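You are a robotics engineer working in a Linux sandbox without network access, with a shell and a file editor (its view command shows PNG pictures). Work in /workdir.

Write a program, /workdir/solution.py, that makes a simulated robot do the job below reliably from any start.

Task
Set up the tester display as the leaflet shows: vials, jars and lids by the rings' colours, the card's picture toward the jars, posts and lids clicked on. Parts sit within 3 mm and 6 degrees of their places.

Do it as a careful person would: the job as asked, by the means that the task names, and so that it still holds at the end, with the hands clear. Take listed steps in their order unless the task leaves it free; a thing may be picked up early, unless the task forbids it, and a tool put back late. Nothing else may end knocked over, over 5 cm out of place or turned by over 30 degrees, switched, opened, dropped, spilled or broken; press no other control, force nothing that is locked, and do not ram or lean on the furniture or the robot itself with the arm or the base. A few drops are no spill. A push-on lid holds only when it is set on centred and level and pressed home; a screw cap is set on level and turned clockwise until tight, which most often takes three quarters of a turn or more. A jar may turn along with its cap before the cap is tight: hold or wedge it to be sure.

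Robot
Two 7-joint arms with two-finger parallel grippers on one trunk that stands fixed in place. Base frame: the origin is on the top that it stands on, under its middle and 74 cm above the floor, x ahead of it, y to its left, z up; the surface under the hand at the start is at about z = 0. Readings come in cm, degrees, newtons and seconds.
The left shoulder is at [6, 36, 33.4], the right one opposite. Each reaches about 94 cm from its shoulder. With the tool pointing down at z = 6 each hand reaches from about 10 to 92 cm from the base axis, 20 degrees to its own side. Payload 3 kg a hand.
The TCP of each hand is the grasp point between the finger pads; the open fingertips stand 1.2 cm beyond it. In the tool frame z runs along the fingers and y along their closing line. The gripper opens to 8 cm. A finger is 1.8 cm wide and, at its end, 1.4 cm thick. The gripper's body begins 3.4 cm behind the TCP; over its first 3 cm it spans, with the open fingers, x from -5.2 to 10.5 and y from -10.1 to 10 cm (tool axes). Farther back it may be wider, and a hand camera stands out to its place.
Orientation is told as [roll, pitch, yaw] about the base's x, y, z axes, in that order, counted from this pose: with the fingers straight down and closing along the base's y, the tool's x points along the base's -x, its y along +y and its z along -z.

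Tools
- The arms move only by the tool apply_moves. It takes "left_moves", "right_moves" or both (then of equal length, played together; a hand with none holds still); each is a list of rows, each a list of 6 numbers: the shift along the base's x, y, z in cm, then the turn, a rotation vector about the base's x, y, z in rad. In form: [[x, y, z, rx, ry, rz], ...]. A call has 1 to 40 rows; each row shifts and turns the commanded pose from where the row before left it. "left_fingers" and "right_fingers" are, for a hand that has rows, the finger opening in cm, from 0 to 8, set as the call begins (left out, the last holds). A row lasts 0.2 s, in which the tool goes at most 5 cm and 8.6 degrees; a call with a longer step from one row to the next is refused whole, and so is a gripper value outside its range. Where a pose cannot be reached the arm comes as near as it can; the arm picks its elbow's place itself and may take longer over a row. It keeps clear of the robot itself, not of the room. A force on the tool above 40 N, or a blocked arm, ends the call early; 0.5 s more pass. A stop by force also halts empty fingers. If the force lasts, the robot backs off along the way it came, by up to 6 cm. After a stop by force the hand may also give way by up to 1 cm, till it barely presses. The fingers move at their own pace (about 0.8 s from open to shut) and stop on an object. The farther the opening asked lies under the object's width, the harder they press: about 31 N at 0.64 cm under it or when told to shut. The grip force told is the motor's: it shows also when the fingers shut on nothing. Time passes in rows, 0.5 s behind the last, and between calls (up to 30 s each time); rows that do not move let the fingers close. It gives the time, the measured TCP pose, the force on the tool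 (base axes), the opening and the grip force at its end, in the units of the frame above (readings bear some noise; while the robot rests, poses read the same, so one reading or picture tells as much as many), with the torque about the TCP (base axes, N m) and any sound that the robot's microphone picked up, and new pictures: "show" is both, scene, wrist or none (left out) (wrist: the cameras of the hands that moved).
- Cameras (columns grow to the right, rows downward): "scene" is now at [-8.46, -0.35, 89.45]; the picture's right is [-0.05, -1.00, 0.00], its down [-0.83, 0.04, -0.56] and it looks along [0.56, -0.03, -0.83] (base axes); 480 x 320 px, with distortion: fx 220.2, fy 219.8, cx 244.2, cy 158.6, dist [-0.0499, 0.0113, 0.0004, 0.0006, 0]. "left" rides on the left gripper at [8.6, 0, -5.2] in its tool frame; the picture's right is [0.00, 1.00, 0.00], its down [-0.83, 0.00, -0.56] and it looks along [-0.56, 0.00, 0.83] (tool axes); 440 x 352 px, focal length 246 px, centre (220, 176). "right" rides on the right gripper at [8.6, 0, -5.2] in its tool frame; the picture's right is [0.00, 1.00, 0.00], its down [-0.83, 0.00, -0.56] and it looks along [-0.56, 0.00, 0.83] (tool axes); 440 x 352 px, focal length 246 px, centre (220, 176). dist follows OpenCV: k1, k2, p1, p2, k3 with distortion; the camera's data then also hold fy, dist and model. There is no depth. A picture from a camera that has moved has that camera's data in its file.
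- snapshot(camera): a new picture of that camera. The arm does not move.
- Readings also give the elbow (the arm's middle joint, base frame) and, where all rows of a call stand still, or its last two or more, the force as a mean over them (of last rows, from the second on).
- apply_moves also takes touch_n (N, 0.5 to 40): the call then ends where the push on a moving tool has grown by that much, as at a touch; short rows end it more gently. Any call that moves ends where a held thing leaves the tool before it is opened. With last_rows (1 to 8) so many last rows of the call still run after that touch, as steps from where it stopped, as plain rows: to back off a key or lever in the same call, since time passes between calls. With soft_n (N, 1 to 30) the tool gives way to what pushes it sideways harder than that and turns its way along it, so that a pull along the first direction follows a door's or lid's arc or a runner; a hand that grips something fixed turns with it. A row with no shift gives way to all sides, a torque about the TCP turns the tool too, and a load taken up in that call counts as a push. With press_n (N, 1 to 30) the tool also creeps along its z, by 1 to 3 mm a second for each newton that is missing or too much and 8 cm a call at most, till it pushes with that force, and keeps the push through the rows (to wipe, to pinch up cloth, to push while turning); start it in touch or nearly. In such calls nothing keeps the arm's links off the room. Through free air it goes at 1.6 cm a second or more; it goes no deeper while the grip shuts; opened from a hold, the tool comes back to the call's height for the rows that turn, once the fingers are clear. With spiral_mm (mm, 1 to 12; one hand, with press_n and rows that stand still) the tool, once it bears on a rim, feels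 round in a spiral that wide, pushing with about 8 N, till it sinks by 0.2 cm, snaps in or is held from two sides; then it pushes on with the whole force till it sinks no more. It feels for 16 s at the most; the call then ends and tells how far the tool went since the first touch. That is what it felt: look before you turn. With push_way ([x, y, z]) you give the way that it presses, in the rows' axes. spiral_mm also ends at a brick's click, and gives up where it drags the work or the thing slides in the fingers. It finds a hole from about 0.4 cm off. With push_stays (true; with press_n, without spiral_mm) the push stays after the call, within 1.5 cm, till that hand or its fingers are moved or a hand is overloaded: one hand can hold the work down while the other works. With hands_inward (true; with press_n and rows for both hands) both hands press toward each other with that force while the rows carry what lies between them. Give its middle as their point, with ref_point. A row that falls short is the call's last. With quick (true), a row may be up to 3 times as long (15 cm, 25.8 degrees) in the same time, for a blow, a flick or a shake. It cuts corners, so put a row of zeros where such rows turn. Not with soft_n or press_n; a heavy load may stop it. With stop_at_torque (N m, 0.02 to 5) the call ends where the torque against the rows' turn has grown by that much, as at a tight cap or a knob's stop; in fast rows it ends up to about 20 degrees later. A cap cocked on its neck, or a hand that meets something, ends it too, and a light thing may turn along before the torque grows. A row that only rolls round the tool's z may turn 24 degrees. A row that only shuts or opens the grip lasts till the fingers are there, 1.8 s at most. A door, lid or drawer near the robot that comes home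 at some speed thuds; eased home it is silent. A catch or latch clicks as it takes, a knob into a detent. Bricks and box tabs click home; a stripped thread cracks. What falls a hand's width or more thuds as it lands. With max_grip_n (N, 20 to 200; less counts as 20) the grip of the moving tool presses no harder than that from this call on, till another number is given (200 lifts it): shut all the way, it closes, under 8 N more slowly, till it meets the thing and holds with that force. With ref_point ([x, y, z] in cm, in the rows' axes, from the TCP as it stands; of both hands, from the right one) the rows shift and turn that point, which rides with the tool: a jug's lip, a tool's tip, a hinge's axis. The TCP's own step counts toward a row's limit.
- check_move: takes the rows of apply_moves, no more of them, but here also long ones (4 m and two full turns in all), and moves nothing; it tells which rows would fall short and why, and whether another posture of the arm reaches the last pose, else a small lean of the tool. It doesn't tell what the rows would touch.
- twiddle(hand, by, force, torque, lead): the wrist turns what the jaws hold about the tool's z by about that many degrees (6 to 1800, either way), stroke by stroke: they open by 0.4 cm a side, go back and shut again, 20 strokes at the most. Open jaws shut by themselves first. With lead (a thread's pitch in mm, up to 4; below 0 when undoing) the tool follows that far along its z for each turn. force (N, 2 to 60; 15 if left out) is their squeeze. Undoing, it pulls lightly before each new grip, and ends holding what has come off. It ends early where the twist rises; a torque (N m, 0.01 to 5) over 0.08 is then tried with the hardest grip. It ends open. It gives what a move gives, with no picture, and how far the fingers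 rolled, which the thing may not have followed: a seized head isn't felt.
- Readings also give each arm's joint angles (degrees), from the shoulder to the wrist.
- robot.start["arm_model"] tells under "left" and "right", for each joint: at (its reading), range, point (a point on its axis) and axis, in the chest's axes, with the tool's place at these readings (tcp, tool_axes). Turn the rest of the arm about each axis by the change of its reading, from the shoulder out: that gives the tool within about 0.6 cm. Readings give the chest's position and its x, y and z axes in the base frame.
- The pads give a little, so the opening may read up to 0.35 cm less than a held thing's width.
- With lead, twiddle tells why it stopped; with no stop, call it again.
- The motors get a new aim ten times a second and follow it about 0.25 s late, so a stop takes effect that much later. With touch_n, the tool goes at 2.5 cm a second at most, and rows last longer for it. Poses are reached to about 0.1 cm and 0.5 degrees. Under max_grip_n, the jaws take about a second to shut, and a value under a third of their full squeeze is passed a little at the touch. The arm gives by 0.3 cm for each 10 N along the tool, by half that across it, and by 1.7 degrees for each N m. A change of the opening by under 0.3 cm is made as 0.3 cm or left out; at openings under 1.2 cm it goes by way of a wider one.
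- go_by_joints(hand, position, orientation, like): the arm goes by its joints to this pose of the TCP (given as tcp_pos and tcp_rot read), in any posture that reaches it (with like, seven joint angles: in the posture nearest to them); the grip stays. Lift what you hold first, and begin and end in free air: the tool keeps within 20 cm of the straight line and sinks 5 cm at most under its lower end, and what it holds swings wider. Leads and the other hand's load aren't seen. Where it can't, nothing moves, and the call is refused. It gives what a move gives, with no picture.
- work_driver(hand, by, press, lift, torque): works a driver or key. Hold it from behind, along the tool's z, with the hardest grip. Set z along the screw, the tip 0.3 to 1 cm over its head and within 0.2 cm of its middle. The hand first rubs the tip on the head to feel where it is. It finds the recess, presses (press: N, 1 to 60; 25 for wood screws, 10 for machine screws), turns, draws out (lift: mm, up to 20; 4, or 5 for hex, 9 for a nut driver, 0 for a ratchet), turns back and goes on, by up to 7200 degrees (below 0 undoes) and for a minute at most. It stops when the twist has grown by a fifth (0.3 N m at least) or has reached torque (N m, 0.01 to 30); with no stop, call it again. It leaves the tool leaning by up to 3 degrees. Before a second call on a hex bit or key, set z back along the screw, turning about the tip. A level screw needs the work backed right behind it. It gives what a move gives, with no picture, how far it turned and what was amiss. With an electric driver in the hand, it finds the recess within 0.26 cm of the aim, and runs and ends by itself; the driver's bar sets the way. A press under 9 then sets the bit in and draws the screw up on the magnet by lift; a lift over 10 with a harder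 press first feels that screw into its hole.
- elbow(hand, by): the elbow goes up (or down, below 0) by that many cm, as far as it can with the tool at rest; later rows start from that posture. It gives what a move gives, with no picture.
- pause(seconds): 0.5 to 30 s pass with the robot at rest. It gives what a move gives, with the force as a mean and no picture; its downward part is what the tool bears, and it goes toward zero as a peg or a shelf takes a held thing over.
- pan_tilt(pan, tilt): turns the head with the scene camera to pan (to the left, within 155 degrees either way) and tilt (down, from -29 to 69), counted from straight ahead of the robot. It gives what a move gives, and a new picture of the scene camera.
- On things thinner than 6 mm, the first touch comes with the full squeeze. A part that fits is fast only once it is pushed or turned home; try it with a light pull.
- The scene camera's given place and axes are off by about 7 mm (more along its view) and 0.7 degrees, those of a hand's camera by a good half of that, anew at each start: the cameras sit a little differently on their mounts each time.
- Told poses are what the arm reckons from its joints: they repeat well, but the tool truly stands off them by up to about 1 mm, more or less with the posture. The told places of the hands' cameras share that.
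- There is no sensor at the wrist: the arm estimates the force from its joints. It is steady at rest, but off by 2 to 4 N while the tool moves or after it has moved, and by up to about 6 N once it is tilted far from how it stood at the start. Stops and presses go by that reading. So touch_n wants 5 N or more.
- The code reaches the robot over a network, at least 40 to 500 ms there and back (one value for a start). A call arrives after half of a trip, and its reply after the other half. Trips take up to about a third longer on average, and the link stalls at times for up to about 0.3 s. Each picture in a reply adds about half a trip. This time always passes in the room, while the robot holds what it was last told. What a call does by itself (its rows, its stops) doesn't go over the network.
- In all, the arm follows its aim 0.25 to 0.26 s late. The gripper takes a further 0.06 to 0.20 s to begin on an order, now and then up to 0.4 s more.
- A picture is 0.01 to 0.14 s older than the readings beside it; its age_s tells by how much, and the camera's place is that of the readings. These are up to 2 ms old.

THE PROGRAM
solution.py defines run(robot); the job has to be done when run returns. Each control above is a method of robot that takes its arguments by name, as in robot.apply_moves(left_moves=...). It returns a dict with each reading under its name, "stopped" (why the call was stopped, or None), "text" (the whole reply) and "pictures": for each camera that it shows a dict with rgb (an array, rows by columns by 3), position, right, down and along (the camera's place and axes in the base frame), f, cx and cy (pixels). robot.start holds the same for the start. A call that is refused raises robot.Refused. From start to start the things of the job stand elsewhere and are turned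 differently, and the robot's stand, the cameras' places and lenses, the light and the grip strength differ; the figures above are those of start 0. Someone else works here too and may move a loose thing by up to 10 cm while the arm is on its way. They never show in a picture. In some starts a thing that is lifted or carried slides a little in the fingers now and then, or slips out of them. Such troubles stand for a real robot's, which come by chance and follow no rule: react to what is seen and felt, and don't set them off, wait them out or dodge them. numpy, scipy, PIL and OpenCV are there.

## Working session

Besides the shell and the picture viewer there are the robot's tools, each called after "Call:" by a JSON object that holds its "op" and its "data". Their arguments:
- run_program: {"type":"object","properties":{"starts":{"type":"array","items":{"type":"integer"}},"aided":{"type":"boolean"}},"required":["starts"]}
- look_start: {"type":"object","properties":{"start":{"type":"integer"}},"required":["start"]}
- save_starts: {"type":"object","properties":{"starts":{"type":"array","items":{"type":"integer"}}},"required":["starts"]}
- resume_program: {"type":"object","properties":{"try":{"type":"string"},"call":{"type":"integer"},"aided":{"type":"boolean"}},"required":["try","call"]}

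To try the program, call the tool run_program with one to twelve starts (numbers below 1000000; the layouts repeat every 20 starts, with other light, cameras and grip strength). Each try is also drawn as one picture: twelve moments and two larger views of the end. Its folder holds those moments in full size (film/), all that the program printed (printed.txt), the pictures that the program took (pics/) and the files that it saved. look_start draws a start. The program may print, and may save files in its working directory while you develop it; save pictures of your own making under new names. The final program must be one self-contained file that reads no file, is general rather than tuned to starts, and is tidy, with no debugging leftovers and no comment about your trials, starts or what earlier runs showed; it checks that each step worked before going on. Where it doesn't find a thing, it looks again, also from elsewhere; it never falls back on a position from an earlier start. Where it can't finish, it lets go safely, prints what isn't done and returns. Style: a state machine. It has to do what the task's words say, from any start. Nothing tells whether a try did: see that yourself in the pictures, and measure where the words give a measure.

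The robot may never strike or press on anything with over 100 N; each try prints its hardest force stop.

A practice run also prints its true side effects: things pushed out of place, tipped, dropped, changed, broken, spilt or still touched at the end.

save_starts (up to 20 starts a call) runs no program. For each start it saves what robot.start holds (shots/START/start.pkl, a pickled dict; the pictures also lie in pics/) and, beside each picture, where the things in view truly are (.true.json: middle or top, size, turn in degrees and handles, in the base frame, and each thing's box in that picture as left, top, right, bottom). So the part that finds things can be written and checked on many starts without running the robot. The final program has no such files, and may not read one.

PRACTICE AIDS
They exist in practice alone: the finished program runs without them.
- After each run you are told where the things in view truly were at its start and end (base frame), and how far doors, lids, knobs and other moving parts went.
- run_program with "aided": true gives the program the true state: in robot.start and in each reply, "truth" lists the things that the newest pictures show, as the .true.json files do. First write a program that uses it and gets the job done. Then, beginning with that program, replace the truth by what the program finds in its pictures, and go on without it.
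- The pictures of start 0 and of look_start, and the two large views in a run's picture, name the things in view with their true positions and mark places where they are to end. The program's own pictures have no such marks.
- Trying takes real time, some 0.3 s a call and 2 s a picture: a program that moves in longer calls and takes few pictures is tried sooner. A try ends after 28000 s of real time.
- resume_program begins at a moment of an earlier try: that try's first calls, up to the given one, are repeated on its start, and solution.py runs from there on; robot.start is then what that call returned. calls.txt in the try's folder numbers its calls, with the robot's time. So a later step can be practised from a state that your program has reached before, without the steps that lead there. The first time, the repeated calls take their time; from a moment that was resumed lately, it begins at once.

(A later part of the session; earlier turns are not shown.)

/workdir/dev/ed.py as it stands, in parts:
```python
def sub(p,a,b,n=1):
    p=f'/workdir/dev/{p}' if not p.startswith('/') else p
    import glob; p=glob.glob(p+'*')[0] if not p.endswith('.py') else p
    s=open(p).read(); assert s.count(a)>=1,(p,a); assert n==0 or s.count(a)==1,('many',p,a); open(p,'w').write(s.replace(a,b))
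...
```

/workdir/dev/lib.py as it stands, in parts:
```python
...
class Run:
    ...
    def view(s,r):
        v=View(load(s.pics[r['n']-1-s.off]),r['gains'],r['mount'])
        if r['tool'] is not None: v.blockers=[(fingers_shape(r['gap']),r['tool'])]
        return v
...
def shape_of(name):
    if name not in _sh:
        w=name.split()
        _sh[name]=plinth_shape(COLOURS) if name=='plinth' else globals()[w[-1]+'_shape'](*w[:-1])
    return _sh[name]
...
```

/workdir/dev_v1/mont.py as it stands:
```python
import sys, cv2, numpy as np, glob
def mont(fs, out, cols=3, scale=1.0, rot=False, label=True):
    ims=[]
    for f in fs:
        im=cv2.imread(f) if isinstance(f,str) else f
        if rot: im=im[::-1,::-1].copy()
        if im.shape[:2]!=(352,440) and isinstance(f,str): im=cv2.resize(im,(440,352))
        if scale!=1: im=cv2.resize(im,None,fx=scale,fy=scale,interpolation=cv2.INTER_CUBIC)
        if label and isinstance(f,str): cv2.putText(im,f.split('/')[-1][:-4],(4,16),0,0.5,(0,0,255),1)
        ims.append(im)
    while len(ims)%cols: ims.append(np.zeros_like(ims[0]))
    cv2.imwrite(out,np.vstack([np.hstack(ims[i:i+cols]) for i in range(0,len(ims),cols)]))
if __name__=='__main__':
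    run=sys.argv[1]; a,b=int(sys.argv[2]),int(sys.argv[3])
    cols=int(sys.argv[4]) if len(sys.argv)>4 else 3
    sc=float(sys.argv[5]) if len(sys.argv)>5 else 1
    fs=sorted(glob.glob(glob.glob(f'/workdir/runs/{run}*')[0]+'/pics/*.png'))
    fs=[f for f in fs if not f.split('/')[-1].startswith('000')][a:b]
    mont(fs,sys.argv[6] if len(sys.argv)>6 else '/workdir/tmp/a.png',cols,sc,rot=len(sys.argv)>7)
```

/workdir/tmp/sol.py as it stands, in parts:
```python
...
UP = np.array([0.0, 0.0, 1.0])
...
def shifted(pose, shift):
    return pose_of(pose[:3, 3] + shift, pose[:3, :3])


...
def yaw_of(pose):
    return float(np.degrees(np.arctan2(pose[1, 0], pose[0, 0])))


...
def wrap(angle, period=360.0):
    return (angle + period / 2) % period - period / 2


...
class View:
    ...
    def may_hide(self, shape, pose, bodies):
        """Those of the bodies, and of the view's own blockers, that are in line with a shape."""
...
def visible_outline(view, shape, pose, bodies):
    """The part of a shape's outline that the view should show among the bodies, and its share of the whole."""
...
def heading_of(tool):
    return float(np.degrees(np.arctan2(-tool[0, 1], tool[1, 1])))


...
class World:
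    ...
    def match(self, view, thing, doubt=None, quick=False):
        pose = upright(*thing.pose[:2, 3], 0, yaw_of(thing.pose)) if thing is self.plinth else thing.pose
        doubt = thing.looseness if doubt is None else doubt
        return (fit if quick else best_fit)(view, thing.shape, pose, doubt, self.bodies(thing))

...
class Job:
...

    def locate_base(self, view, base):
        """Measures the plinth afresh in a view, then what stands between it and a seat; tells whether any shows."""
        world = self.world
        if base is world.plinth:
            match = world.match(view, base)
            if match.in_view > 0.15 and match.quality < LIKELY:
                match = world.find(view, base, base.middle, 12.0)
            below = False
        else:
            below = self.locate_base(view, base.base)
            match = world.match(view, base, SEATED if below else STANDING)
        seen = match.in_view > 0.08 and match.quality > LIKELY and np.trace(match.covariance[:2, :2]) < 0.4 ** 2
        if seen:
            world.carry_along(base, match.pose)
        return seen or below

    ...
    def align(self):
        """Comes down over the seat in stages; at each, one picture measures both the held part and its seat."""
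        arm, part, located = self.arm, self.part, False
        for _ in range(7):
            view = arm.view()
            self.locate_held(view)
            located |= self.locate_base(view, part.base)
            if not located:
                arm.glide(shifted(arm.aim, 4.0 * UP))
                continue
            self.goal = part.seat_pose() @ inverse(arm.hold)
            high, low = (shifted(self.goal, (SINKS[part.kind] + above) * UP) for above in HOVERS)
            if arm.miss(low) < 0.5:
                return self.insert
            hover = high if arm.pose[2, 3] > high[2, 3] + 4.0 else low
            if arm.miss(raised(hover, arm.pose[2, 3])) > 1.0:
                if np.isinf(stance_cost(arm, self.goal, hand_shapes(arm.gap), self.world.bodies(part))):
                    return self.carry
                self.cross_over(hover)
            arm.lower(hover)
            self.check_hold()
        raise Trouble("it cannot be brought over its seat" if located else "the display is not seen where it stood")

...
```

```bash
cd /workdir/dev && cat lib.py && cat p3_vision.py
```

```text
import warnings, glob, json, pickle, time, os
import numpy as np, cv2
_src=''.join(open(f).read() for f in sorted(glob.glob('/workdir/dev/p[0-9]_*.py')))
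if not os.path.exists('/workdir/tmp/sol.py') or open('/workdir/tmp/sol.py').read()!=_src:
    open(f'/workdir/tmp/sol{os.getpid()}','w').write(_src); os.replace(f'/workdir/tmp/sol{os.getpid()}','/workdir/tmp/sol.py')
import sys; sys.path.insert(0,'/workdir/tmp'); sys.path.insert(0,'/workdir/dev')
from sol import *
from mont import mont
np.set_printoptions(precision=2,suppress=True,linewidth=200)
def load(png):
    p=json.load(open(png[:-4]+'.json')); p['rgb']=cv2.imread(png)[:,:,::-1].copy(); return p
def draw(view,items,sc=2,crop=None,text=None):
    im=cv2.resize((np.sqrt(view.linear)*255).astype(np.uint8)[:,:,::-1],None,fx=sc,fy=sc,interpolation=cv2.INTER_CUBIC); U=[]
    for s,pose in items:
        px=np.linalg.norm(apply(pose,s.middle)-view.eye)/view.focal
        o=outline_of(s,pose,view.eye,max(1.5,7/sc)*px,0.02)
        uv=(view.project(apply(pose,o.points))+.5)*sc-.5; U.append(uv)
        for u in np.clip(uv,-9999,9999): cv2.circle(im,tuple(int(round(a)) for a in u),1 if sc>1.5 else 0,(0,255,0),-1)
    if crop:
        U=np.vstack(U); m=(U.min(0)+U.max(0))/2
        im=cv2.getRectSubPix(im,crop,(float(np.clip(m[0],0,im.shape[1]-1)),float(np.clip(m[1],0,im.shape[0]-1))))
    if text: cv2.putText(im,text,(4,16),0,0.5,(0,0,255),1)
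    return im
def truth(s):
    return json.load(open(f'/workdir/shots/{s%20}/pics/000_scene.true.json'))['things']
def draw_fit(view,shape,pose,sc=4,crop=(600,400),blockers=(),text=None):
    im=cv2.resize((np.sqrt(view.linear)*255).astype(np.uint8)[:,:,::-1],None,fx=sc,fy=sc,interpolation=cv2.INTER_CUBIC)
    pixel=max(np.linalg.norm(apply(pose,shape.middle)-view.eye),8.0)/view.focal
    o=visible_outline(view,shape,pose,view.may_hide(shape,pose,blockers))[0]
    uv=(view.project(apply(pose,shape.skin))+.5)*sc-.5
    if len(o.points):
        off,w,n=find_edges(view,o,pose,1.5)
        uv=(view.project(apply(pose,o.points))+.5)*sc-.5
        g=np.minimum(2*w,1)*ramp(np.abs(off),1.3,0.6)
        for u,k,st in zip(np.clip(uv,-9999,9999),g,np.linalg.norm(o.step,axis=1)): cv2.circle(im,tuple(int(round(a)) for a in u),2 if st>.7 and sc>2.5 else 1,(0,int(255*k),int(255*(1-k))),-1)
    if crop:
        m=(uv.min(0)+uv.max(0))/2
        im=cv2.getRectSubPix(im,crop,(float(np.clip(m[0],0,im.shape[1]-1)),float(np.clip(m[1],0,im.shape[0]-1))))
    if text: cv2.putText(im,text,(4,16),0,0.5,(0,0,255),1)
    return im

class Run:
    def __init__(s,name):
        s.dir=glob.glob(f'/workdir/runs/{name}*')[0] if not name.startswith('/') else name
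        s.rec=pickle.load(open(s.dir+'/rec.pkl','rb'))
        s.pics=[f for f in sorted(glob.glob(s.dir+'/pics/*.png'),key=lambda f:int(f.split('/')[-1].split('_')[0])) if not f.split('/')[-1].startswith('000_')]
        s.first=min(r['n'] for r in s.rec) if s.rec else 1
        s.off=0
    def view(s,r):
        v=View(load(s.pics[r['n']-1-s.off]),r['gains'],r['mount'])
        if r['tool'] is not None: v.blockers=[(fingers_shape(r['gap']),r['tool'])]
        return v
    def get(s,n,thing=None,kind=None): return [r for r in s.rec if r['n']==n and (thing is None or r['thing']==thing) and (kind is None or r['kind']==kind)]
    def show(s,n,thing,sc=4,crop=(560,460),kind=None,i=-1):
        r=s.get(n,thing,kind)[i]
        return draw_fit(s.view(r),shape_of(thing),r['pose'],sc,crop,others(r),f"{n} {thing} q{r['q']:.2f}")
_sh={}
def shape_of(name):
    if name not in _sh:
        w=name.split()
        _sh[name]=plinth_shape(COLOURS) if name=='plinth' else globals()[w[-1]+'_shape'](*w[:-1])
    return _sh[name]
def others(r): return [(shape_of(n),p) for n,p in r['others']]
def ps(p): return f'({p[0,3]:.2f},{p[1,3]:.2f},{p[2,3]:.2f}) y{yaw_of(p):.1f} t{tilt_of(p):.1f}'
def plinth_of(R):
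    r=[r for r in R.rec if r['thing']=='plinth'][0]
    return plinth_shape(read_rings([R.view(r)],[r['pose']])[1])
def overlay(view,items,sc,centre,size,text=''):
    """items: (shape,pose,blockers)"""
    im=cv2.resize((np.sqrt(view.linear)*255).astype(np.uint8)[:,:,::-1],None,fx=sc,fy=sc,interpolation=cv2.INTER_CUBIC)
    for shape,pose,B in items:
        o=visible_outline(view,shape,pose,view.may_hide(shape,pose,B))[0]
        if not len(o.points): continue
        off,w,n=find_edges(view,o,pose,1.5)
        uv=(view.project(apply(pose,o.points))+.5)*sc-.5
        g=np.minimum(2*w,1)*ramp(np.abs(off),1.3,0.6)
        for u,k in zip(np.clip(uv,-9999,9999),g): cv2.circle(im,tuple(int(round(a)) for a in u),1,(0,int(255*k),int(255*(1-k))),-1)
    im=cv2.getRectSubPix(im,size,(float(centre[0]*sc),float(centre[1]*sc)))
    cv2.putText(im,text,(4,16),0,0.5,(0,0,255),1); return im

def state_of(path):
    import sol
    class U(pickle.Unpickler):
        def persistent_load(self,k): return {} if k=='dict' else getattr(sol,k)
    job,name,call,pic=U(open(glob.glob('/workdir/runs/'+path)[0] if not path.startswith('/') else path,'rb')).load()
    return job


# ----------------------------------------------------------------------------------- vision

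CHANNELS = (*COLOURS, "coloured", "wood", "neutral", "light")


@cache
def look_of(paint):
    """What a paint is expected to show in a view's channels: on a side, and on a face that looks up."""
    lights = {"white": (0.3, 1.0), "grey": (-0.5, 0.3), "shade": (-0.6, -0.6), "black": (-1.3, -1.3), "steel": (0.2, 0.2),
              "wood": (-0.5, 0.3)}.get(paint, (0.0, 0.0))
    blends = {None: {"wood": 0.4, "neutral": 0.6}, "print": {"teal": 0.45, "neutral": 0.55},
              "pale": {"teal": 0.22, "wood": 0.2, "neutral": 0.58}}
    shares = blends.get(paint, {paint if paint in CHANNELS else "neutral": 1.0})
    return [[shares.get(channel, 0.0) for channel in CHANNELS[:-1]] + [light] for light in lights]


def looks_along(shape, pose, eye, rays):
    """How far off a posed shape is along each ray (inf beside it), and what the channels should show there."""
    reach, index, face = shape.cast(apply(inverse(pose), eye), rays @ pose[:3, :3])
    upward = np.abs(pose[2, :3]).argmax()
    lit = face == (upward if shape.symmetry or upward == 2 else 0)
    looks = np.array([look_of(solid.paint) for solid in shape.solids] + [look_of(None)])
    return reach, looks[index, lit.astype(int)]


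def ramp(value, start, end):
    return np.clip((value - start) / (end - start), 0, 1)


def white_balance(rgb):
    """Channel gains that turn the prevailing colour of a picture, that of the table, into grey."""
    pixels = rgb[rgb.shape[0] // 12:rgb.shape[0] * 2 // 3].reshape(-1, 3).astype(float)
    pixels = pixels[(pixels.max(axis=1) < 235) & (pixels.min(axis=1) > 25)]
    tints = np.log(pixels) - np.log(pixels).mean(axis=1, keepdims=True)
    tint = np.median(tints, axis=0)
    for reach in (0.2, 0.12, 0.08):
        off = np.linalg.norm(tints - tint, axis=1)
        tint = np.median(tints[off <= max(reach, np.percentile(off, 10))], axis=0)
    return np.exp(tint.max() - tint)


class View:
    """A picture, the camera's pose, and for each pixel how much it looks like each paint."""

    def __init__(self, picture, gains, mount=None):
        rgb, self.focal = np.asarray(picture["rgb"], np.uint8), picture["f"]
        self.centre = np.array([picture["cx"], picture["cy"]]) - 0.5
        if picture.get("dist") is not None:
            ideal = np.array([[self.focal, 0, self.centre[0]], [0, self.focal, self.centre[1]], [0, 0, 1]])
            lens = ideal.copy()
            lens[1, 1] = picture.get("fy", self.focal)
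            rgb = cv2.undistort(rgb, lens, np.asarray(picture["dist"], float), None, ideal)
        axes = Rotation.from_matrix(np.array([picture[key] for key in ("right", "down", "along")]).T)
        self.told = pose_of(picture["position"], axes.as_matrix())
        self.pose = self.told if mount is None else self.told @ mount
        self.size = np.array(rgb.shape[1::-1])
        self.linear = (rgb.astype(np.float32) / 255) ** 2
        self.channels, self.yellow = self.classify(cv2.GaussianBlur(rgb.astype(np.float32) / 255, (0, 0), 0.6), gains)
        self.blurred, self.blockers = {}, []

    @staticmethod
    def classify(rgb, gains):
        burnt, rgb = ramp(rgb, 0.92, 0.98), rgb * gains.astype(np.float32)
        likely = rgb.max(axis=2, keepdims=True).repeat(3, axis=2)       # what an over-exposed channel would show
        likely[..., 0] = np.maximum(likely[..., 0], 1.7 * rgb[..., 1] - 0.7 * rgb[..., 2])
        rgb = rgb + burnt * (likely - rgb)
        hue = cv2.cvtColor(rgb, cv2.COLOR_RGB2HSV)[..., 0]
        strength = np.ptp(rgb, axis=2) / (rgb.max(axis=2) + 0.04)

        def tint(middle, width, faint):
            return ramp(np.abs(wrap(hue - middle)), 1.7 * width, width) * ramp(strength, faint, faint + 0.2)

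        warm = tint(28, 13, 0.2)
        deep = ramp((rgb[..., 0] - rgb[..., 1]) / (rgb[..., 0] + 0.04), 0.31, 0.42)
        colours = [tint(338, 16, 0.12), tint(168, 25, 0.12), warm * deep, tint(272, 22, 0.1)]
        light = np.log(rgb.mean(axis=2) + 0.05)
        channels = [*colours, np.max(colours, axis=0), warm * (1 - deep), ramp(strength, 0.42, 0.17), light]
        return np.stack(channels, axis=-1).astype(np.float32), tint(50, 5, 0.55)

    @property
    def eye(self):
        return self.pose[:3, 3]

    def project(self, points):
        local = (points - self.eye) @ self.pose[:3, :3]
        return local[..., :2] / np.maximum(local[..., 2:], 1e-3) * self.focal + self.centre

    def on_level(self, pixels, z):
        """Where the rays through these pixels meet the height z."""
        rays = np.column_stack([(pixels - self.centre) / self.focal, np.ones(len(pixels))]) @ self.pose[:3, :3].T
        return self.eye + rays * ((z - self.eye[2]) / np.minimum(rays[:, 2], -1e-3))[:, None]

    def inside(self, pixels, margin=3):
        return np.all((pixels > margin) & (pixels < self.size - 1 - margin), axis=-1)

    def channels_at(self, pixels, blur=0):
        if blur not in self.blurred:
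            self.blurred[blur] = cv2.blur(self.channels, (2 * blur + 1, 2 * blur + 1))
        pixels = np.clip(pixels + 0.5, 0, self.size - 1).astype(np.int32)
        return self.blurred[blur].reshape(-1, len(CHANNELS)).take(pixels[..., 1] * self.size[0] + pixels[..., 0], axis=0)

    def near_paint(self, points, paint, pixels):
        size = 2 * int(pixels) + 1
        mask = cv2.dilate((self.channels[..., CHANNELS.index(paint)] > 0.5).astype(np.uint8), np.ones((size, size)))
        column, row = np.rint(self.project(points)).astype(int).T
        return mask[row, column] > 0

    def may_hide(self, shape, pose, bodies):
        """Those of the bodies, and of the view's own blockers, that are in line with a shape."""
        def cone(shape, pose):
            toward = apply(pose, shape.middle) - self.eye
            return unit(toward), np.arcsin(min(1.0, (shape.radius + 1) / np.linalg.norm(toward)))

        axis, width = cone(shape, pose)
        bodies = [(body, *cone(*body)) for body in [*self.blockers, *bodies]]
        return [body for body, toward, wide in bodies if toward @ axis > np.cos(min(np.pi, width + wide))]

    def meets(self, points, bodies):
        """On the rays through these points: how far behind each the nearest body is, and its look."""
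        rays, reach = unit(points - self.eye), np.linalg.norm(points - self.eye, axis=1)
        nearest, looks = np.full(len(points), np.inf), np.zeros((len(points), len(CHANNELS)))
        for shape, pose in bodies:
            toward = apply(pose, shape.middle) - self.eye
            near = np.flatnonzero(toward @ toward - (rays @ toward) ** 2 < shape.radius ** 2)
            if len(near):
                met, look = looks_along(shape, pose, self.eye, rays[near])
                nearer = met < nearest[near]
                nearest[near[nearer]], looks[near[nearer]] = met[nearer], look[nearer]
        return nearest - reach, looks


@dataclass
class Outline:
    """Points on the lines that a shape shows to an eye, in the shape's frame."""
    points: np.ndarray
    across: np.ndarray      # unit vectors across the lines, square to the line of sight
    length: np.ndarray      # less than 1 for foreshortened lines
    looks: np.ndarray       # what the channels should show on either side
    depth: np.ndarray       # how far behind the line the shape is on that side (inf beside it)

    @property
    def step(self):
        return self.looks[:, 0] - self.looks[:, 1]

    @property
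    def matters(self):
        return np.minimum((self.step ** 2).sum(axis=1), 1) * self.length

    def only(self, keep):
        return Outline(*(values[keep] for values in vars(self).values()))

    def distinct(self):
        return self.only(((self.step ** 2).sum(axis=1) > 0.12) & (self.matters > 0.03))


def outline_of(shape, pose, eye, spacing, blur):
    points, tangents = shape.edges(apply(inverse(pose), eye), spacing)
    sights = points - apply(inverse(pose), eye)
    across = np.cross(unit(sights), tangents)
    across, length = unit(across), np.linalg.norm(across, axis=1)

    def either_side(offset):
        rays = unit(sights[:, None] + across[:, None] * [[offset], [-offset]]).reshape(-1, 3)
        met, looks = looks_along(shape, pose, eye, rays @ pose[:3, :3].T)
        return met.reshape(-1, 2) - np.linalg.norm(sights, axis=1)[:, None], looks.reshape(-1, 2, len(CHANNELS))

    behind, sharp = either_side(0.015)
    shows = (np.abs(behind).min(axis=1) < 0.3) & (behind.max(axis=1) > -0.1)
    points, sights, across, length, sharp = (values[shows] for values in (points, sights, across, length, sharp))
    behind, looks = either_side(blur)
    outline = Outline(points, across, length, looks, behind)
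    return outline.only(((sharp[:, 0] - sharp[:, 1] - 0.5 * outline.step) * outline.step).sum(axis=1) > 0).distinct()


def evidence(step, measured):
    """How well measured changes across lines agree with the expected ones, 1 at best."""
    return np.clip(np.einsum("...c,...c", unit(step).astype(np.float32), measured) / 0.6, -0.5, 1)


@dataclass
class Match:
    pose: np.ndarray
    quality: float = 0.0        # the share of the outline in view that the picture bears out
    in_view: float = 0.0        # the share of the outline that is in the picture and not hidden
    painted: float = 0.0        # how well the shape's own paints show within it
    covariance: np.ndarray = None

    @property
    def score(self):
        """How sure it is that this is the thing, when nothing says that it should be here."""
        return self.quality * self.painted * min(1.0, 0.25 + self.in_view / 1.2)


def find_edges(view, outline, pose, reach):
    """Looks across the outline for edges: their offsets in pixels, their weights, the normals."""
    points = apply(pose, outline.points)
    pixels = view.project(points)
    normals = unit(view.project(points + 0.01 * outline.across @ pose[:3, :3].T) - pixels)
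    offsets = np.arange(-reach - 1.5, reach + 1.6, 0.5)
    line = pixels[:, None] + normals[:, None] * offsets[:, None]
    along = normals[:, None, ::-1] * [0.8, -0.8]
    profile = sum(cv2.remap(view.linear, (line + k * along).astype(np.float32), None, cv2.INTER_CUBIC,
                            borderMode=cv2.BORDER_REPLICATE) for k in (-1, 0, 1)) / 3
    slope = np.linalg.norm(profile[:, 2:] - profile[:, :-2], axis=2)
    before, middle, after = slope[:, 1:-3], slope[:, 2:-2], slope[:, 3:-1]
    level = np.linalg.norm(profile[:, 6:] + profile[:, :-6], axis=2) / 2 + 0.02
    channels = view.channels_at(line)
    agrees = evidence(outline.step[:, None], channels[:, 6:] - channels[:, :-6])
    weight = (middle >= before) & (middle > after)
    weight = weight * ramp(middle / level, 0.03, 0.2) * ramp(agrees, 0.0, 0.4)
    best = (weight * np.exp(-(offsets[3:-3] / (reach + 0.5)) ** 2)).argmax(axis=1)
    at = np.arange(len(best)), best
    bend = np.minimum(before[at] - 2 * middle[at] + after[at], -1e-9)
    return offsets[3:-3][best] + np.clip(0.25 * (before[at] - after[at]) / bend, -0.3, 0.3), weight[at], normals


def visible_outline(view, shape, pose, bodies):
    """The part of a shape's outline that the view should show among the bodies, and its share of the whole."""
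    pixel = max(np.linalg.norm(apply(pose, shape.middle) - view.eye), 8.0) / view.focal
    whole = outline_of(shape, pose, view.eye, 3 * pixel, 1.3 * pixel)
    sides = whole.points[:, None] + whole.across[:, None] * [[2.5 * pixel], [-2.5 * pixel]]
    behind, backdrop = view.meets(apply(pose, sides).reshape(-1, 3), bodies)
    behind, backdrop = behind.reshape(-1, 2), backdrop.reshape(whole.looks.shape)
    covered = behind < whole.depth - 2 * pixel
    whole.looks, whole.depth = np.where(covered[..., None], backdrop, whole.looks), np.where(covered, np.inf, whole.depth)
    shows = view.inside(view.project(apply(pose, whole.points))) & (behind.min(axis=1) > -0.25 - 5 * pixel)
    wood = CHANNELS.index("wood")
    on_board = np.isinf(whole.depth) & (view.channels_at(view.project(apply(pose, sides)))[..., wood] > 0.5)
    blends_in = (on_board & (whole.looks[:, ::-1, wood] == 1)).any(axis=1)
    return whole.only(shows & ~blends_in).distinct(), shows.mean() if len(shows) else 0.0


def bias_of(view, shape, pose):
    """The covariance of what no number of edge points averages out: blur, shading and the camera's own error."""
    sight = apply(pose, shape.middle) - view.eye
    distance, size = np.linalg.norm(sight), np.sort(shape.half)[1:].mean()
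    edge = 0.01 + 0.25 * distance / view.focal
    about_middle = covariance_of([0.03 + 0.003 * distance] * 3 + [0.1 + np.degrees(edge / size)] * 3)
    about_middle[:3, :3] += np.outer(sight, sight) * (edge / size) ** 2
    to_origin = np.eye(6)
    to_origin[:3, 3:] = np.cross(np.eye(3), pose[:3, :3] @ shape.middle)
    return to_origin @ about_middle @ to_origin.T


def fit(view, shape, anchor, doubt, blockers=(), reaches=(5, 3, 2, 1.5, 1.5), start=None):
    """Moves a shape, within the covariance `doubt` of a pose, until its outline lies on the picture's edges."""
    pose, stiffness = anchor if start is None else start, np.linalg.inv(doubt)
    blockers = view.may_hide(shape, pose, blockers)
    for reach in reaches:
        outline, in_view = visible_outline(view, shape, pose, blockers)
        if len(outline.points) < 12:
            return Match(pose)
        offsets, weights, normals = find_edges(view, outline, pose, reach)
        points = apply(pose, outline.points)
        pixels = view.project(points)
        shifts = np.column_stack([((view.project(points + 1e-4 * axis) - pixels) * normals).sum(axis=1) / 1e-4
                                  for axis in np.eye(3)])
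        jacobian = np.hstack([shifts, np.cross(points - pose[:3, 3], shifts)])
        trust = weights * outline.matters
        trust = trust / 0.3 ** 2 / max(1.0, np.sqrt(trust.sum() / 10))
        twist, pull = np.zeros(6), stiffness @ twist_between(pose, anchor)
        for slack in np.geomspace(reach, max(0.5, reach / 4), 5):
            robust = trust / (1 + ((offsets - jacobian @ twist) / slack) ** 2) ** 2
            covariance = np.linalg.inv(jacobian.T @ (jacobian * robust[:, None]) + stiffness)
            twist = covariance @ (jacobian.T @ (robust * offsets) + pull)
        pose = nudged(pose, twist)
    on_edge = np.minimum(2 * weights, 1) * ramp(np.abs(offsets - jacobian @ twist), 1.3, 0.6)
    pinning = outline.matters[:, None] * outline.across ** 2
    pinned = ((on_edge @ pinning + 1) / (pinning.sum(axis=0) + 1))[shape.half.argmax()]
    sides = view.channels_at(pixels[:, None] + normals[:, None] * np.array([1.5, -1.5])[:, None])
    own = np.isfinite(outline.depth)
    paints = outline.looks[own][:, :-1].argmax(axis=1)
    shown = sides[own][np.arange(len(paints)), paints]
    painted = min([1.0] + [np.mean(shown[paints == paint]) + 2.0 / np.sum(paints == paint) for paint in np.unique(paints)])
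    quality = np.average(on_edge, weights=outline.matters) * ramp(pinned, -0.2, 0.5)
    return Match(pose, quality, in_view, ramp(painted, 0.0, 0.35), covariance + bias_of(view, shape, pose))


def best_fit(view, shape, pose, doubt, blockers=()):
    """As `fit`, but tried from all round the pose where the outline may have caught on a wrong edge."""
    best = fit(view, shape, pose, doubt, blockers)
    if best.quality < 0.93 and best.in_view > 0.1:
        step = 4 * np.linalg.norm(apply(pose, shape.skin) - view.eye, axis=1).min() / view.focal
        for shift in ((0, 0, 0), (1, 0, 0), (-1, 0, 0), (0, 1, 0), (0, -1, 0)):
            match = fit(view, shape, pose, doubt, blockers, (2.5, 2, 1.5, 1.5), shifted(pose, step * np.array(shift)))
            best = match if match.quality > best.quality + 0.02 else best
    return best


def template_of(shape, pose, eye, slack):
    """A thinned outline for searching, kept for eyes that look from about the same direction."""
    toward = apply(inverse(pose), eye) - shape.middle
    key = (np.abs(pose[2, :3]).argmax(), round(np.degrees(np.arctan2(toward[1], toward[0])) / 15), round(np.log(slack) * 3),
           round(np.degrees(np.arccos(unit(toward)[2])) / 8), round(np.log(np.linalg.norm(toward)) * 4))
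    if key not in shape.templates:
        outline = outline_of(shape, pose, eye, slack, 0.7 * slack)
        draw = np.random.default_rng(0).random(len(outline.matters)) ** (1 / outline.matters)
        shape.templates[key] = outline.only(np.argsort(-draw)[:96])
    return shape.templates[key]


def grid(middle, radius, step, height):
    line = np.arange(-radius, radius + step / 2, step)
    x, y = np.meshgrid(line, line)
    return np.stack([x + middle[0], y + middle[1], 0 * x + height], axis=-1)[np.hypot(x, y) <= radius + step]


def search_rims(view, rims, height, middle, radius, count=3):
    """The likeliest (x, y, yaw) of a pattern of thin white lines at a height, given as points (x, y, weight)."""
    cell, margin = 0.25, 14.0
    ridges = cv2.morphologyEx(np.sqrt(view.linear).min(axis=2), cv2.MORPH_TOPHAT, np.ones((11, 11)))
    line = np.arange(-radius - margin, radius + margin, cell)
    x, y = np.meshgrid(line + middle[0], line + middle[1])
    pixels = view.project(np.stack([x, y, 0 * x + height], axis=-1)).astype(np.float32)
    level = cv2.remap(ramp(ridges, 0.06, 0.35), pixels, None, cv2.INTER_LINEAR)
    level = cv2.dilate(level, np.ones((3, 3))) - 0.7 * cv2.blur(level, (13, 13))
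    found, bins = [], np.arange(-margin - cell / 2, margin + cell, cell)
    for yaw in range(0, 180, 2):
        across, along = (rims[:, :2] @ turn("z", yaw)[:2, :2].T).T
        kernel = np.histogram2d(along, across, bins, weights=rims[:, 2])[0]
        agrees = cv2.filter2D(level, -1, kernel, borderType=cv2.BORDER_CONSTANT)
        best = agrees.argmax()
        found.append((agrees.flat[best], x.flat[best], y.flat[best], yaw))
    places = []
    for _, *place in sorted(found, reverse=True):
        if len(places) < count and all(np.hypot(*np.subtract(place, other)[:2]) > 2 for other in places):
            places.append(place)
    return places


def search(view, shape, rest, middle, radius, paint=None, count=4):
    """The likeliest poses of a shape that rests as in `rest`, turned anyhow, within `radius` of `middle`."""
    centre = apply(rest, shape.middle)
    rest = shifted(rest, -centre * [1, 1, 0])
    distance = np.linalg.norm(view.eye - [middle[0], middle[1], centre[2]])
    slack = max(2 * distance / view.focal, shape.radius / 14)
    spots = grid(middle, radius, 1.4 * slack, centre[2])
    spots = spots[view.inside(view.project(spots))]
    if paint is not None:
        spots = spots[view.near_paint(spots, paint, shape.half[:2].max() * view.focal / distance)]
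    period = shape.symmetry if tilt_of(rest) < 1 else 360
    span = np.linalg.norm(apply(rest, shape.skin)[:, :2], axis=1).max()
    yaws = np.linspace(0, period, max(1, int(np.radians(period) * span / slack / 1.2)), endpoint=False)
    tiles = np.floor(spots[:, :2] / (0.3 * distance))
    found = []
    for tile in np.unique(tiles, axis=0):
        for yaw in yaws:
            origins, turned = spots[(tiles == tile).all(axis=1)] * [1, 1, 0], upright(0, 0, 0, yaw) @ rest
            template = template_of(shape, turned, view.eye - origins.mean(axis=0), slack)
            points, across = apply(turned, template.points), slack * template.across @ turned[:3, :3].T
            total, blur = np.zeros(len(origins)), int(0.8 * slack * view.focal / np.linalg.norm(view.eye - origins[0]))
            for stage, keep in ((slice(0, 16), 20 + len(origins) // 8), (slice(16, 48), 10), (slice(48, 96), 2)):
                ahead, behind = (view.project(origins[:, None] + points[stage] + side * across[stage]) for side in (1, -1))
                agrees = evidence(template.step[stage], view.channels_at(ahead, blur) - view.channels_at(behind, blur))
                total = total + np.where(view.inside(ahead), agrees, 0.15).sum(axis=1)
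                best = np.argsort(-total)[:keep]
                origins, total = origins[best], total[best]
            found += [(score / max(len(points), 24), shifted(turned, origin)) for score, origin in zip(total, origins)]
    poses = []
    for _, pose in sorted(found, key=lambda entry: -entry[0]):
        if len(poses) < count and all(shape.separation(pose, other) > 4 * slack for other in poses):
            poses.append(pose)
    return poses
```

```bash
cd /workdir/dev && cat > e7.py <<'E'
from lib import *
for name in ['025_start26','027_start50','028_start44','028_start45','027_start46','028_start42']:
    R=Run(name)
    rs=[r for r in R.rec if r['thing']=='plinth' and r['state']=='align']
    rs=[r for r in rs if any(n=='riser' and np.linalg.norm(p[:3,3]-r['tool'][:3,3])<5 for n,p in r['others'])]
    r=rs[0]; out=[]
    for up in (0,2,4,8,12):
        v=R.view(r); v.pose=shifted(v.pose,up*UP); v.blockers=[(s,shifted(p,up*UP)) for s,p in v.blockers]
        B=[(shape_of(n),shifted(p,up*UP) if n=='riser' else p) for n,p in r['others']]
        out.append(round(visible_outline(v,shape_of('plinth'),r['pose'],v.may_hide(shape_of('plinth'),r['pose'],B))[1],2))
    print(name,r['n'],r['tool'][2,3].round(1),round(wrap(heading_of(r['tool'])-yaw_of(r['pose']))),out)
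E
python3 e7.py
```

```text
Traceback (most recent call last):
  File "/workdir/dev/e7.py", line 6, in <module>
    r=rs[0]; out=[]
      ~~^^^
IndexError: list index out of range
```

```bash
cd /workdir/dev && cat > e7.py <<'E'
from lib import *
for name in ['025_start26','027_start50','028_start44','028_start45','027_start46','028_start42']:
    R=Run(name)
    rs=[r for r in R.rec if r['thing']=='plinth' and r['state']=='align']
    rs=[r for r in rs if any(n=='riser' and np.linalg.norm(p[:3,3]-r['tool'][:3,3])<8 for n,p in r['others'])]
    if not rs: print(name,'none'); continue
    r=rs[0]; out=[]
    for up in (0,2,4,8,12):
        v=R.view(r); v.pose=shifted(v.pose,up*UP); v.blockers=[(s,shifted(p,up*UP)) for s,p in v.blockers]
        B=[(shape_of(n),shifted(p,up*UP) if n=='riser' else p) for n,p in r['others']]
        out.append(round(visible_outline(v,shape_of('plinth'),r['pose'],v.may_hide(shape_of('plinth'),r['pose'],B))[1],2))
    print(name,r['n'],r['tool'][2,3].round(1),round(wrap(heading_of(r['tool'])-yaw_of(r['pose']))),out)
E
python3 e7.py
```

```text
025_start26 42 9.4 -90 [np.float64(0.11), np.float64(0.16), np.float64(0.19), np.float64(0.3), np.float64(0.61)]
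027_start50 29 9.4 -90 [np.float64(0.1), np.float64(0.15), np.float64(0.19), np.float64(0.28), np.float64(0.56)]
028_start44 30 18.0 0 [np.float64(0.12), np.float64(0.09), np.float64(0.0), np.float64(0.0), np.float64(0.0)]
028_start45 30 18.3 -180 [np.float64(0.1), np.float64(0.0), np.float64(0.0), np.float64(0.0), np.float64(0.0)]
027_start46 29 9.4 -90 [np.float64(0.19), np.float64(0.16), np.float64(0.2), np.float64(0.4), np.float64(0.68)]
028_start42 32 12.5 -89 [np.float64(0.18), np.float64(0.21), np.float64(0.31), np.float64(0.62), np.float64(0.89)]
```

```bash
cd /workdir/dev && cat ed.py && python3 - <<'E'
from ed import *
sub('p7','''    def locate_base(self, view, base):
        """Measures the plinth afresh in a view, then what stands between it and a seat; tells whether any shows."""''','''    def locate_base(self, view, base, least=0.08):
        """Measures the plinth afresh, then what stands between it and a seat; tells whether that share of any shows."""''')
sub('p7','below = self.locate_base(view, base.base)','below = self.locate_base(view, base.base, least)')
sub('p7','seen = match.in_view > 0.08 and','seen = match.in_view > least and')
sub('p7','located |= self.locate_base(view, part.base)','located |= self.locate_base(view, part.base, 0.15 if located else 0.08)')
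E
grep -n "held .* vial" ../runs/028_start44/log.txt | cut -c1-220; grep -n "== \(align\|insert\|release\|verify\) pink vial" -A8 ../runs/028_start44/log.txt | cut -c1-200 | head -60
```

```text
def sub(p,a,b,n=1):
    p=f'/workdir/dev/{p}' if not p.startswith('/') else p
    import glob; p=glob.glob(p+'*')[0] if not p.endswith('.py') else p
    s=open(p).read(); assert s.count(a)>=1,(p,a); assert n==0 or s.count(a)==1,('many',p,a); open(p,'w').write(s.replace(a,b))
def between(p,a,b,new):
    import glob; p=glob.glob(f'/workdir/dev/{p}*')[0]
    s=open(p).read(); i=s.index(a); j=s.index(b,i+1) if b else len(s); open(p,'w').write(s[:i]+new+s[j:])
352:[179   376s r 407]   held purple vial q0.76 v0.79 meas [-0.1   0.07 -0.02  0.14 -0.44  0.37] sd [0.12 0.08 0.1  0.88 0.7  0.73] used [-0.04  0.03 -0.03  0.04 -0.29  0.11]
357:[181   383s r 416]   held purple vial q0.85 v0.83 meas [-0.6   0.05 -0.08  0.03 -4.84  0.04] sd [0.13 0.08 0.1  0.9  0.71 0.73] used [-0.6   0.05 -0.08  0.03 -4.84  0.04]
365:[184   388s r 424]   held purple vial q0.72 v0.79 meas [ 0.54 -0.02  0.07  0.04  4.51  0.19] sd [0.12 0.08 0.1  0.88 0.69 0.73] used [ 0.54 -0.02  0.07  0.04  4.51  0.19]
371:[187   395s r 433]   held purple vial q0.72 v0.79 meas [ 0.    0.02 -0.04 -0.07 -0.09 -0.19] sd [0.12 0.08 0.1  0.88 0.69 0.73] used [ 0.    0.01 -0.02 -0.03 -0.05 -0.1 ]
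376:[189   398s r 438]   held purple vial q0.81 v0.83 meas [-0.48  0.04 -0.05 -0.15 -3.91 -0.49] sd [0.13 0.08 0.1  0.89 0.71 0.73] used [-0.48  0.04 -0.05 -0.15 -3.91 -0.49]
381:[191   401s r 443]   held purple vial q0.75 v0.79 meas [ 0.46 -0.03  0.02  0.12  3.86  0.37] sd [0.12 0.08 0.1  0.88 0.69 0.73] used [ 0.24 -0.02  0.01  0.07  1.99  0.2 ]
420:[209   438s r 482]   held pink vial q0.92 v0.67 meas [-0.26  0.03  0.12 -0.07  0.67  0.01] sd [0.11 0.07 0.09 0.68 0.75 0.88] used [-0.12  0.01  0.03  0.    0.21 -0.  ]
425:[211   446s r 492]   held pink vial q0.91 v0.67 meas [-0.08 -0.02  0.05 -0.1   0.09  0.02] sd [0.11 0.07 0.09 0.68 0.74 0.88] used [-0.03 -0.01  0.01 -0.02  0.03  0.  ]
430:[213   448s r 495]   held pink vial q0.95 v0.66 meas [-0.09 -0.02  0.06 -0.23  0.19  0.04] sd [0.11 0.07 0.09 0.68 0.75 0.88] used [-0.02 -0.01  0.01 -0.04  0.04  0.01]
472:[234   498s r 548]   held orange vial q0.93 v0.64 meas [-0.12  0.08  0.04 -0.81  0.09  0.14] sd [0.11 0.07 0.08 0.66 0.74 0.87] used [-0.06  0.02  0.01 -0.11  0.05  0.02]
477:[236   506s r 557]   held orange vial q0.89 v0.64 meas [-0.01  0.02 -0.05 -0.73 -0.69  0.13] sd [0.11 0.07 0.08 0.66 0.73 0.87] used [ 0.   -0.   -0.02 -0.11 -0.13  0.02]
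482:[238   508s r 561]   held orange vial q0.86 v0.66 meas [-0.06  0.02  0.04 -0.22  0.62  0.03] sd [0.11 0.07 0.08 0.67 0.75 0.87] used [-0.02  0.    0.01 -0.03  0.1   0.  ]
520:[257   550s r 607]   held teal vial q0.84 v0.80 meas [-0.02  0.1  -0.05 -0.18 -0.85 -0.14] sd [0.12 0.07 0.09 0.77 0.69 0.81] used [-0.    0.03 -0.02  0.02 -0.21  0.01]
525:[259   558s r 616]   held teal vial q0.80 v0.77 meas [-0.06  0.02  0.01 -0.1  -0.26 -0.08] sd [0.12 0.07 0.09 0.78 0.69 0.81] used [-0.02  0.01  0.   -0.01 -0.05 -0.01]
530:[261   560s r 621]   held teal vial q0.68 v0.83 meas [-0.01  0.09 -0.01 -0.26 -0.45 -0.21] sd [0.12 0.07 0.09 0.78 0.7  0.81] used [-0.    0.02 -0.   -0.01 -0.07 -0.01]
418:[208   438s r 481] == align pink vial 
419-[209   438s r 482]     pic 51 right
420-[209   438s r 482]   held pink vial q0.92 v0.67 meas [-0.26  0.03  0.12 -0.07  0.67  0.01] sd [0.11 0.07 0.09 0.68 0.75 0.88] used [-0.12  0.01  0.03  0.    0.21 -0.  ]
421-[209   438s r 482]   match 51 plinth q0.98 v0.64 (54.27,-6.28,0.04) y170.1 t0.0 d [ 0.14 -0.07  0.12]
422-[209   438s r 483]   match 51 riser q0.88 v0.94 (54.05,-7.66,1.49) y170.3 t0.3 d [-0.04  0.02 -0.01]
423-[210   446s r 491]     apply r 28 {'touch_n': 15} [62.92, -9.05, 11.73] [-0.3, -9.9, -136.6] F [-1.6, -0.7, 3.0] g 2.09 J [18, 35, 8, 100, -9, 55, -192] ez 54.7  
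424-[211   446s r 492]     pic 52 right
425-[211   446s r 492]   held pink vial q0.91 v0.67 meas [-0.08 -0.02  0.05 -0.1   0.09  0.02] sd [0.11 0.07 0.09 0.68 0.74 0.88] used [-0.03 -0.01  0.01 -0.02  0.03  0.  ]
426-[211   446s r 492]   match 52 plinth q0.98 v0.59 (54.23,-6.29,0.01) y170.0 t0.1 d [-0.03 -0.   -0.03]
--
433:[213   448s r 496] == insert pink vial 
434-[214   450s r 497]     apply r 1  [62.89, -9.07, 9.71] [-0.3, -9.8, -136.7] F [-2.3, -0.4, -0.7] g 2.09 J [18, 37, 8, 100, -10, 53, -191] ez 53.8  
435-[215   452s r 499]     apply r 1  [62.78, -9.05, 9.49] [-0.3, -9.9, -136.6] F [-1.1, 0.2, 0.2] g 2.09 J [18, 37, 8, 100, -10, 53, -191] ez 53.8  
436-[216   454s r 501]     apply r 8 {'touch_n': 7.0} [62.75, -9.05, 8.8] [-0.3, -9.9, -136.6] F [-1.4, -1.4, -0.2] g 2.09 J [18, 38, 8, 100, -10, 52, -191] ez 53.51 STOP stopped in row 6 (right hand)
437-[217   457s r 506]     apply r 1 {'press_n': 10, 'push_way': [0, 0, -1], 'spiral_mm': 3} [62.68, -9.09, 7.81] [0.1, -10.2, -136.8] F [-1.6, 0.8, 1.5] g 2.09 J [19, 39, 8, 100, -11, 52, -190] ez 53
438-[217   457s r 506]       TEXT  -26.49, 53.02] | right joints allow a turn about the tool's z of: [340.0, -40.0] | the right tool went since the first touch: [-0.08, -0.03, -0.99] | chest position:
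439-[218   458s r 509]     apply r 3 {'press_n': 2, 'push_way': [0, 0, -1]} [62.68, -9.07, 7.81] [0.1, -10.1, -136.8] F [-2.1, 0.4, 3.2] g 2.09 J [19, 39, 8, 100, -11, 52, -190] ez 53.01  
440:[218   458s r 509] == release pink vial h-0.05 off [-0.07 -0.04]
441-[219   459s r 510]     apply r 1 {'right_fingers': 4.800000000000001} [62.67, -9.06, 7.72] [0.1, -10.1, -136.8] F [-1.7, 1.1, 0.8] g 4.79 J [19, 39, 8, 100, -11, 51, -190] ez 53.01  
442-[220   461s r 511]     apply r 5  [62.63, -9.07, 17.32] [0.1, -10.1, -136.8] F [-1.5, 1.8, -1.5] g 4.79 J [17, 29, 11, 100, -9, 61, -191] ez 56.9  
443:[220   461s r 511] == verify pink vial h-0.14 off [-0.08 -0.03]
444-[221   461s r 512]     pic 54 right
445-[221   461s r 512]   match 54 plinth q0.98 v0.66 (54.28,-6.32,0.03) y170.1 t0.0 d [ 0.07 -0.02  0.01]
446-[221   461s r 512]   match 54 riser q0.86 v0.88 (54.05,-7.69,1.44) y170.5 t0.3 d [-0.02  0.04 -0.01]
447-[221   461s r 512]   match 54 pink vial q0.96 v0.84 (62.54,-9.23,4.13) y-136.8 t1.1 d [-0.09 -0.08 -0.11]
448-[221   461s r 512] == choose_part pink vial 
449-[221   461s r 515]   plan teal vial (54.38,-48.05,0.65) y-2.4 t0.3 ('right', (3.9, 2.2, 0.0, 0.0, -38, 0.0, 0.9), 43, 88, np.float64(2.41)) 2.7s
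450-[221   461s r 517]   plan orange vial (58.19,-28.59,0.66) y1.9 t0.3 ('left', (3.6, 2.2, 0.0, 0.0, 10, 0.0, 0.0), -58, -103, np.float64(1.97)) 1.6s
451-[221   461s r 517] == approach orange vial 
```

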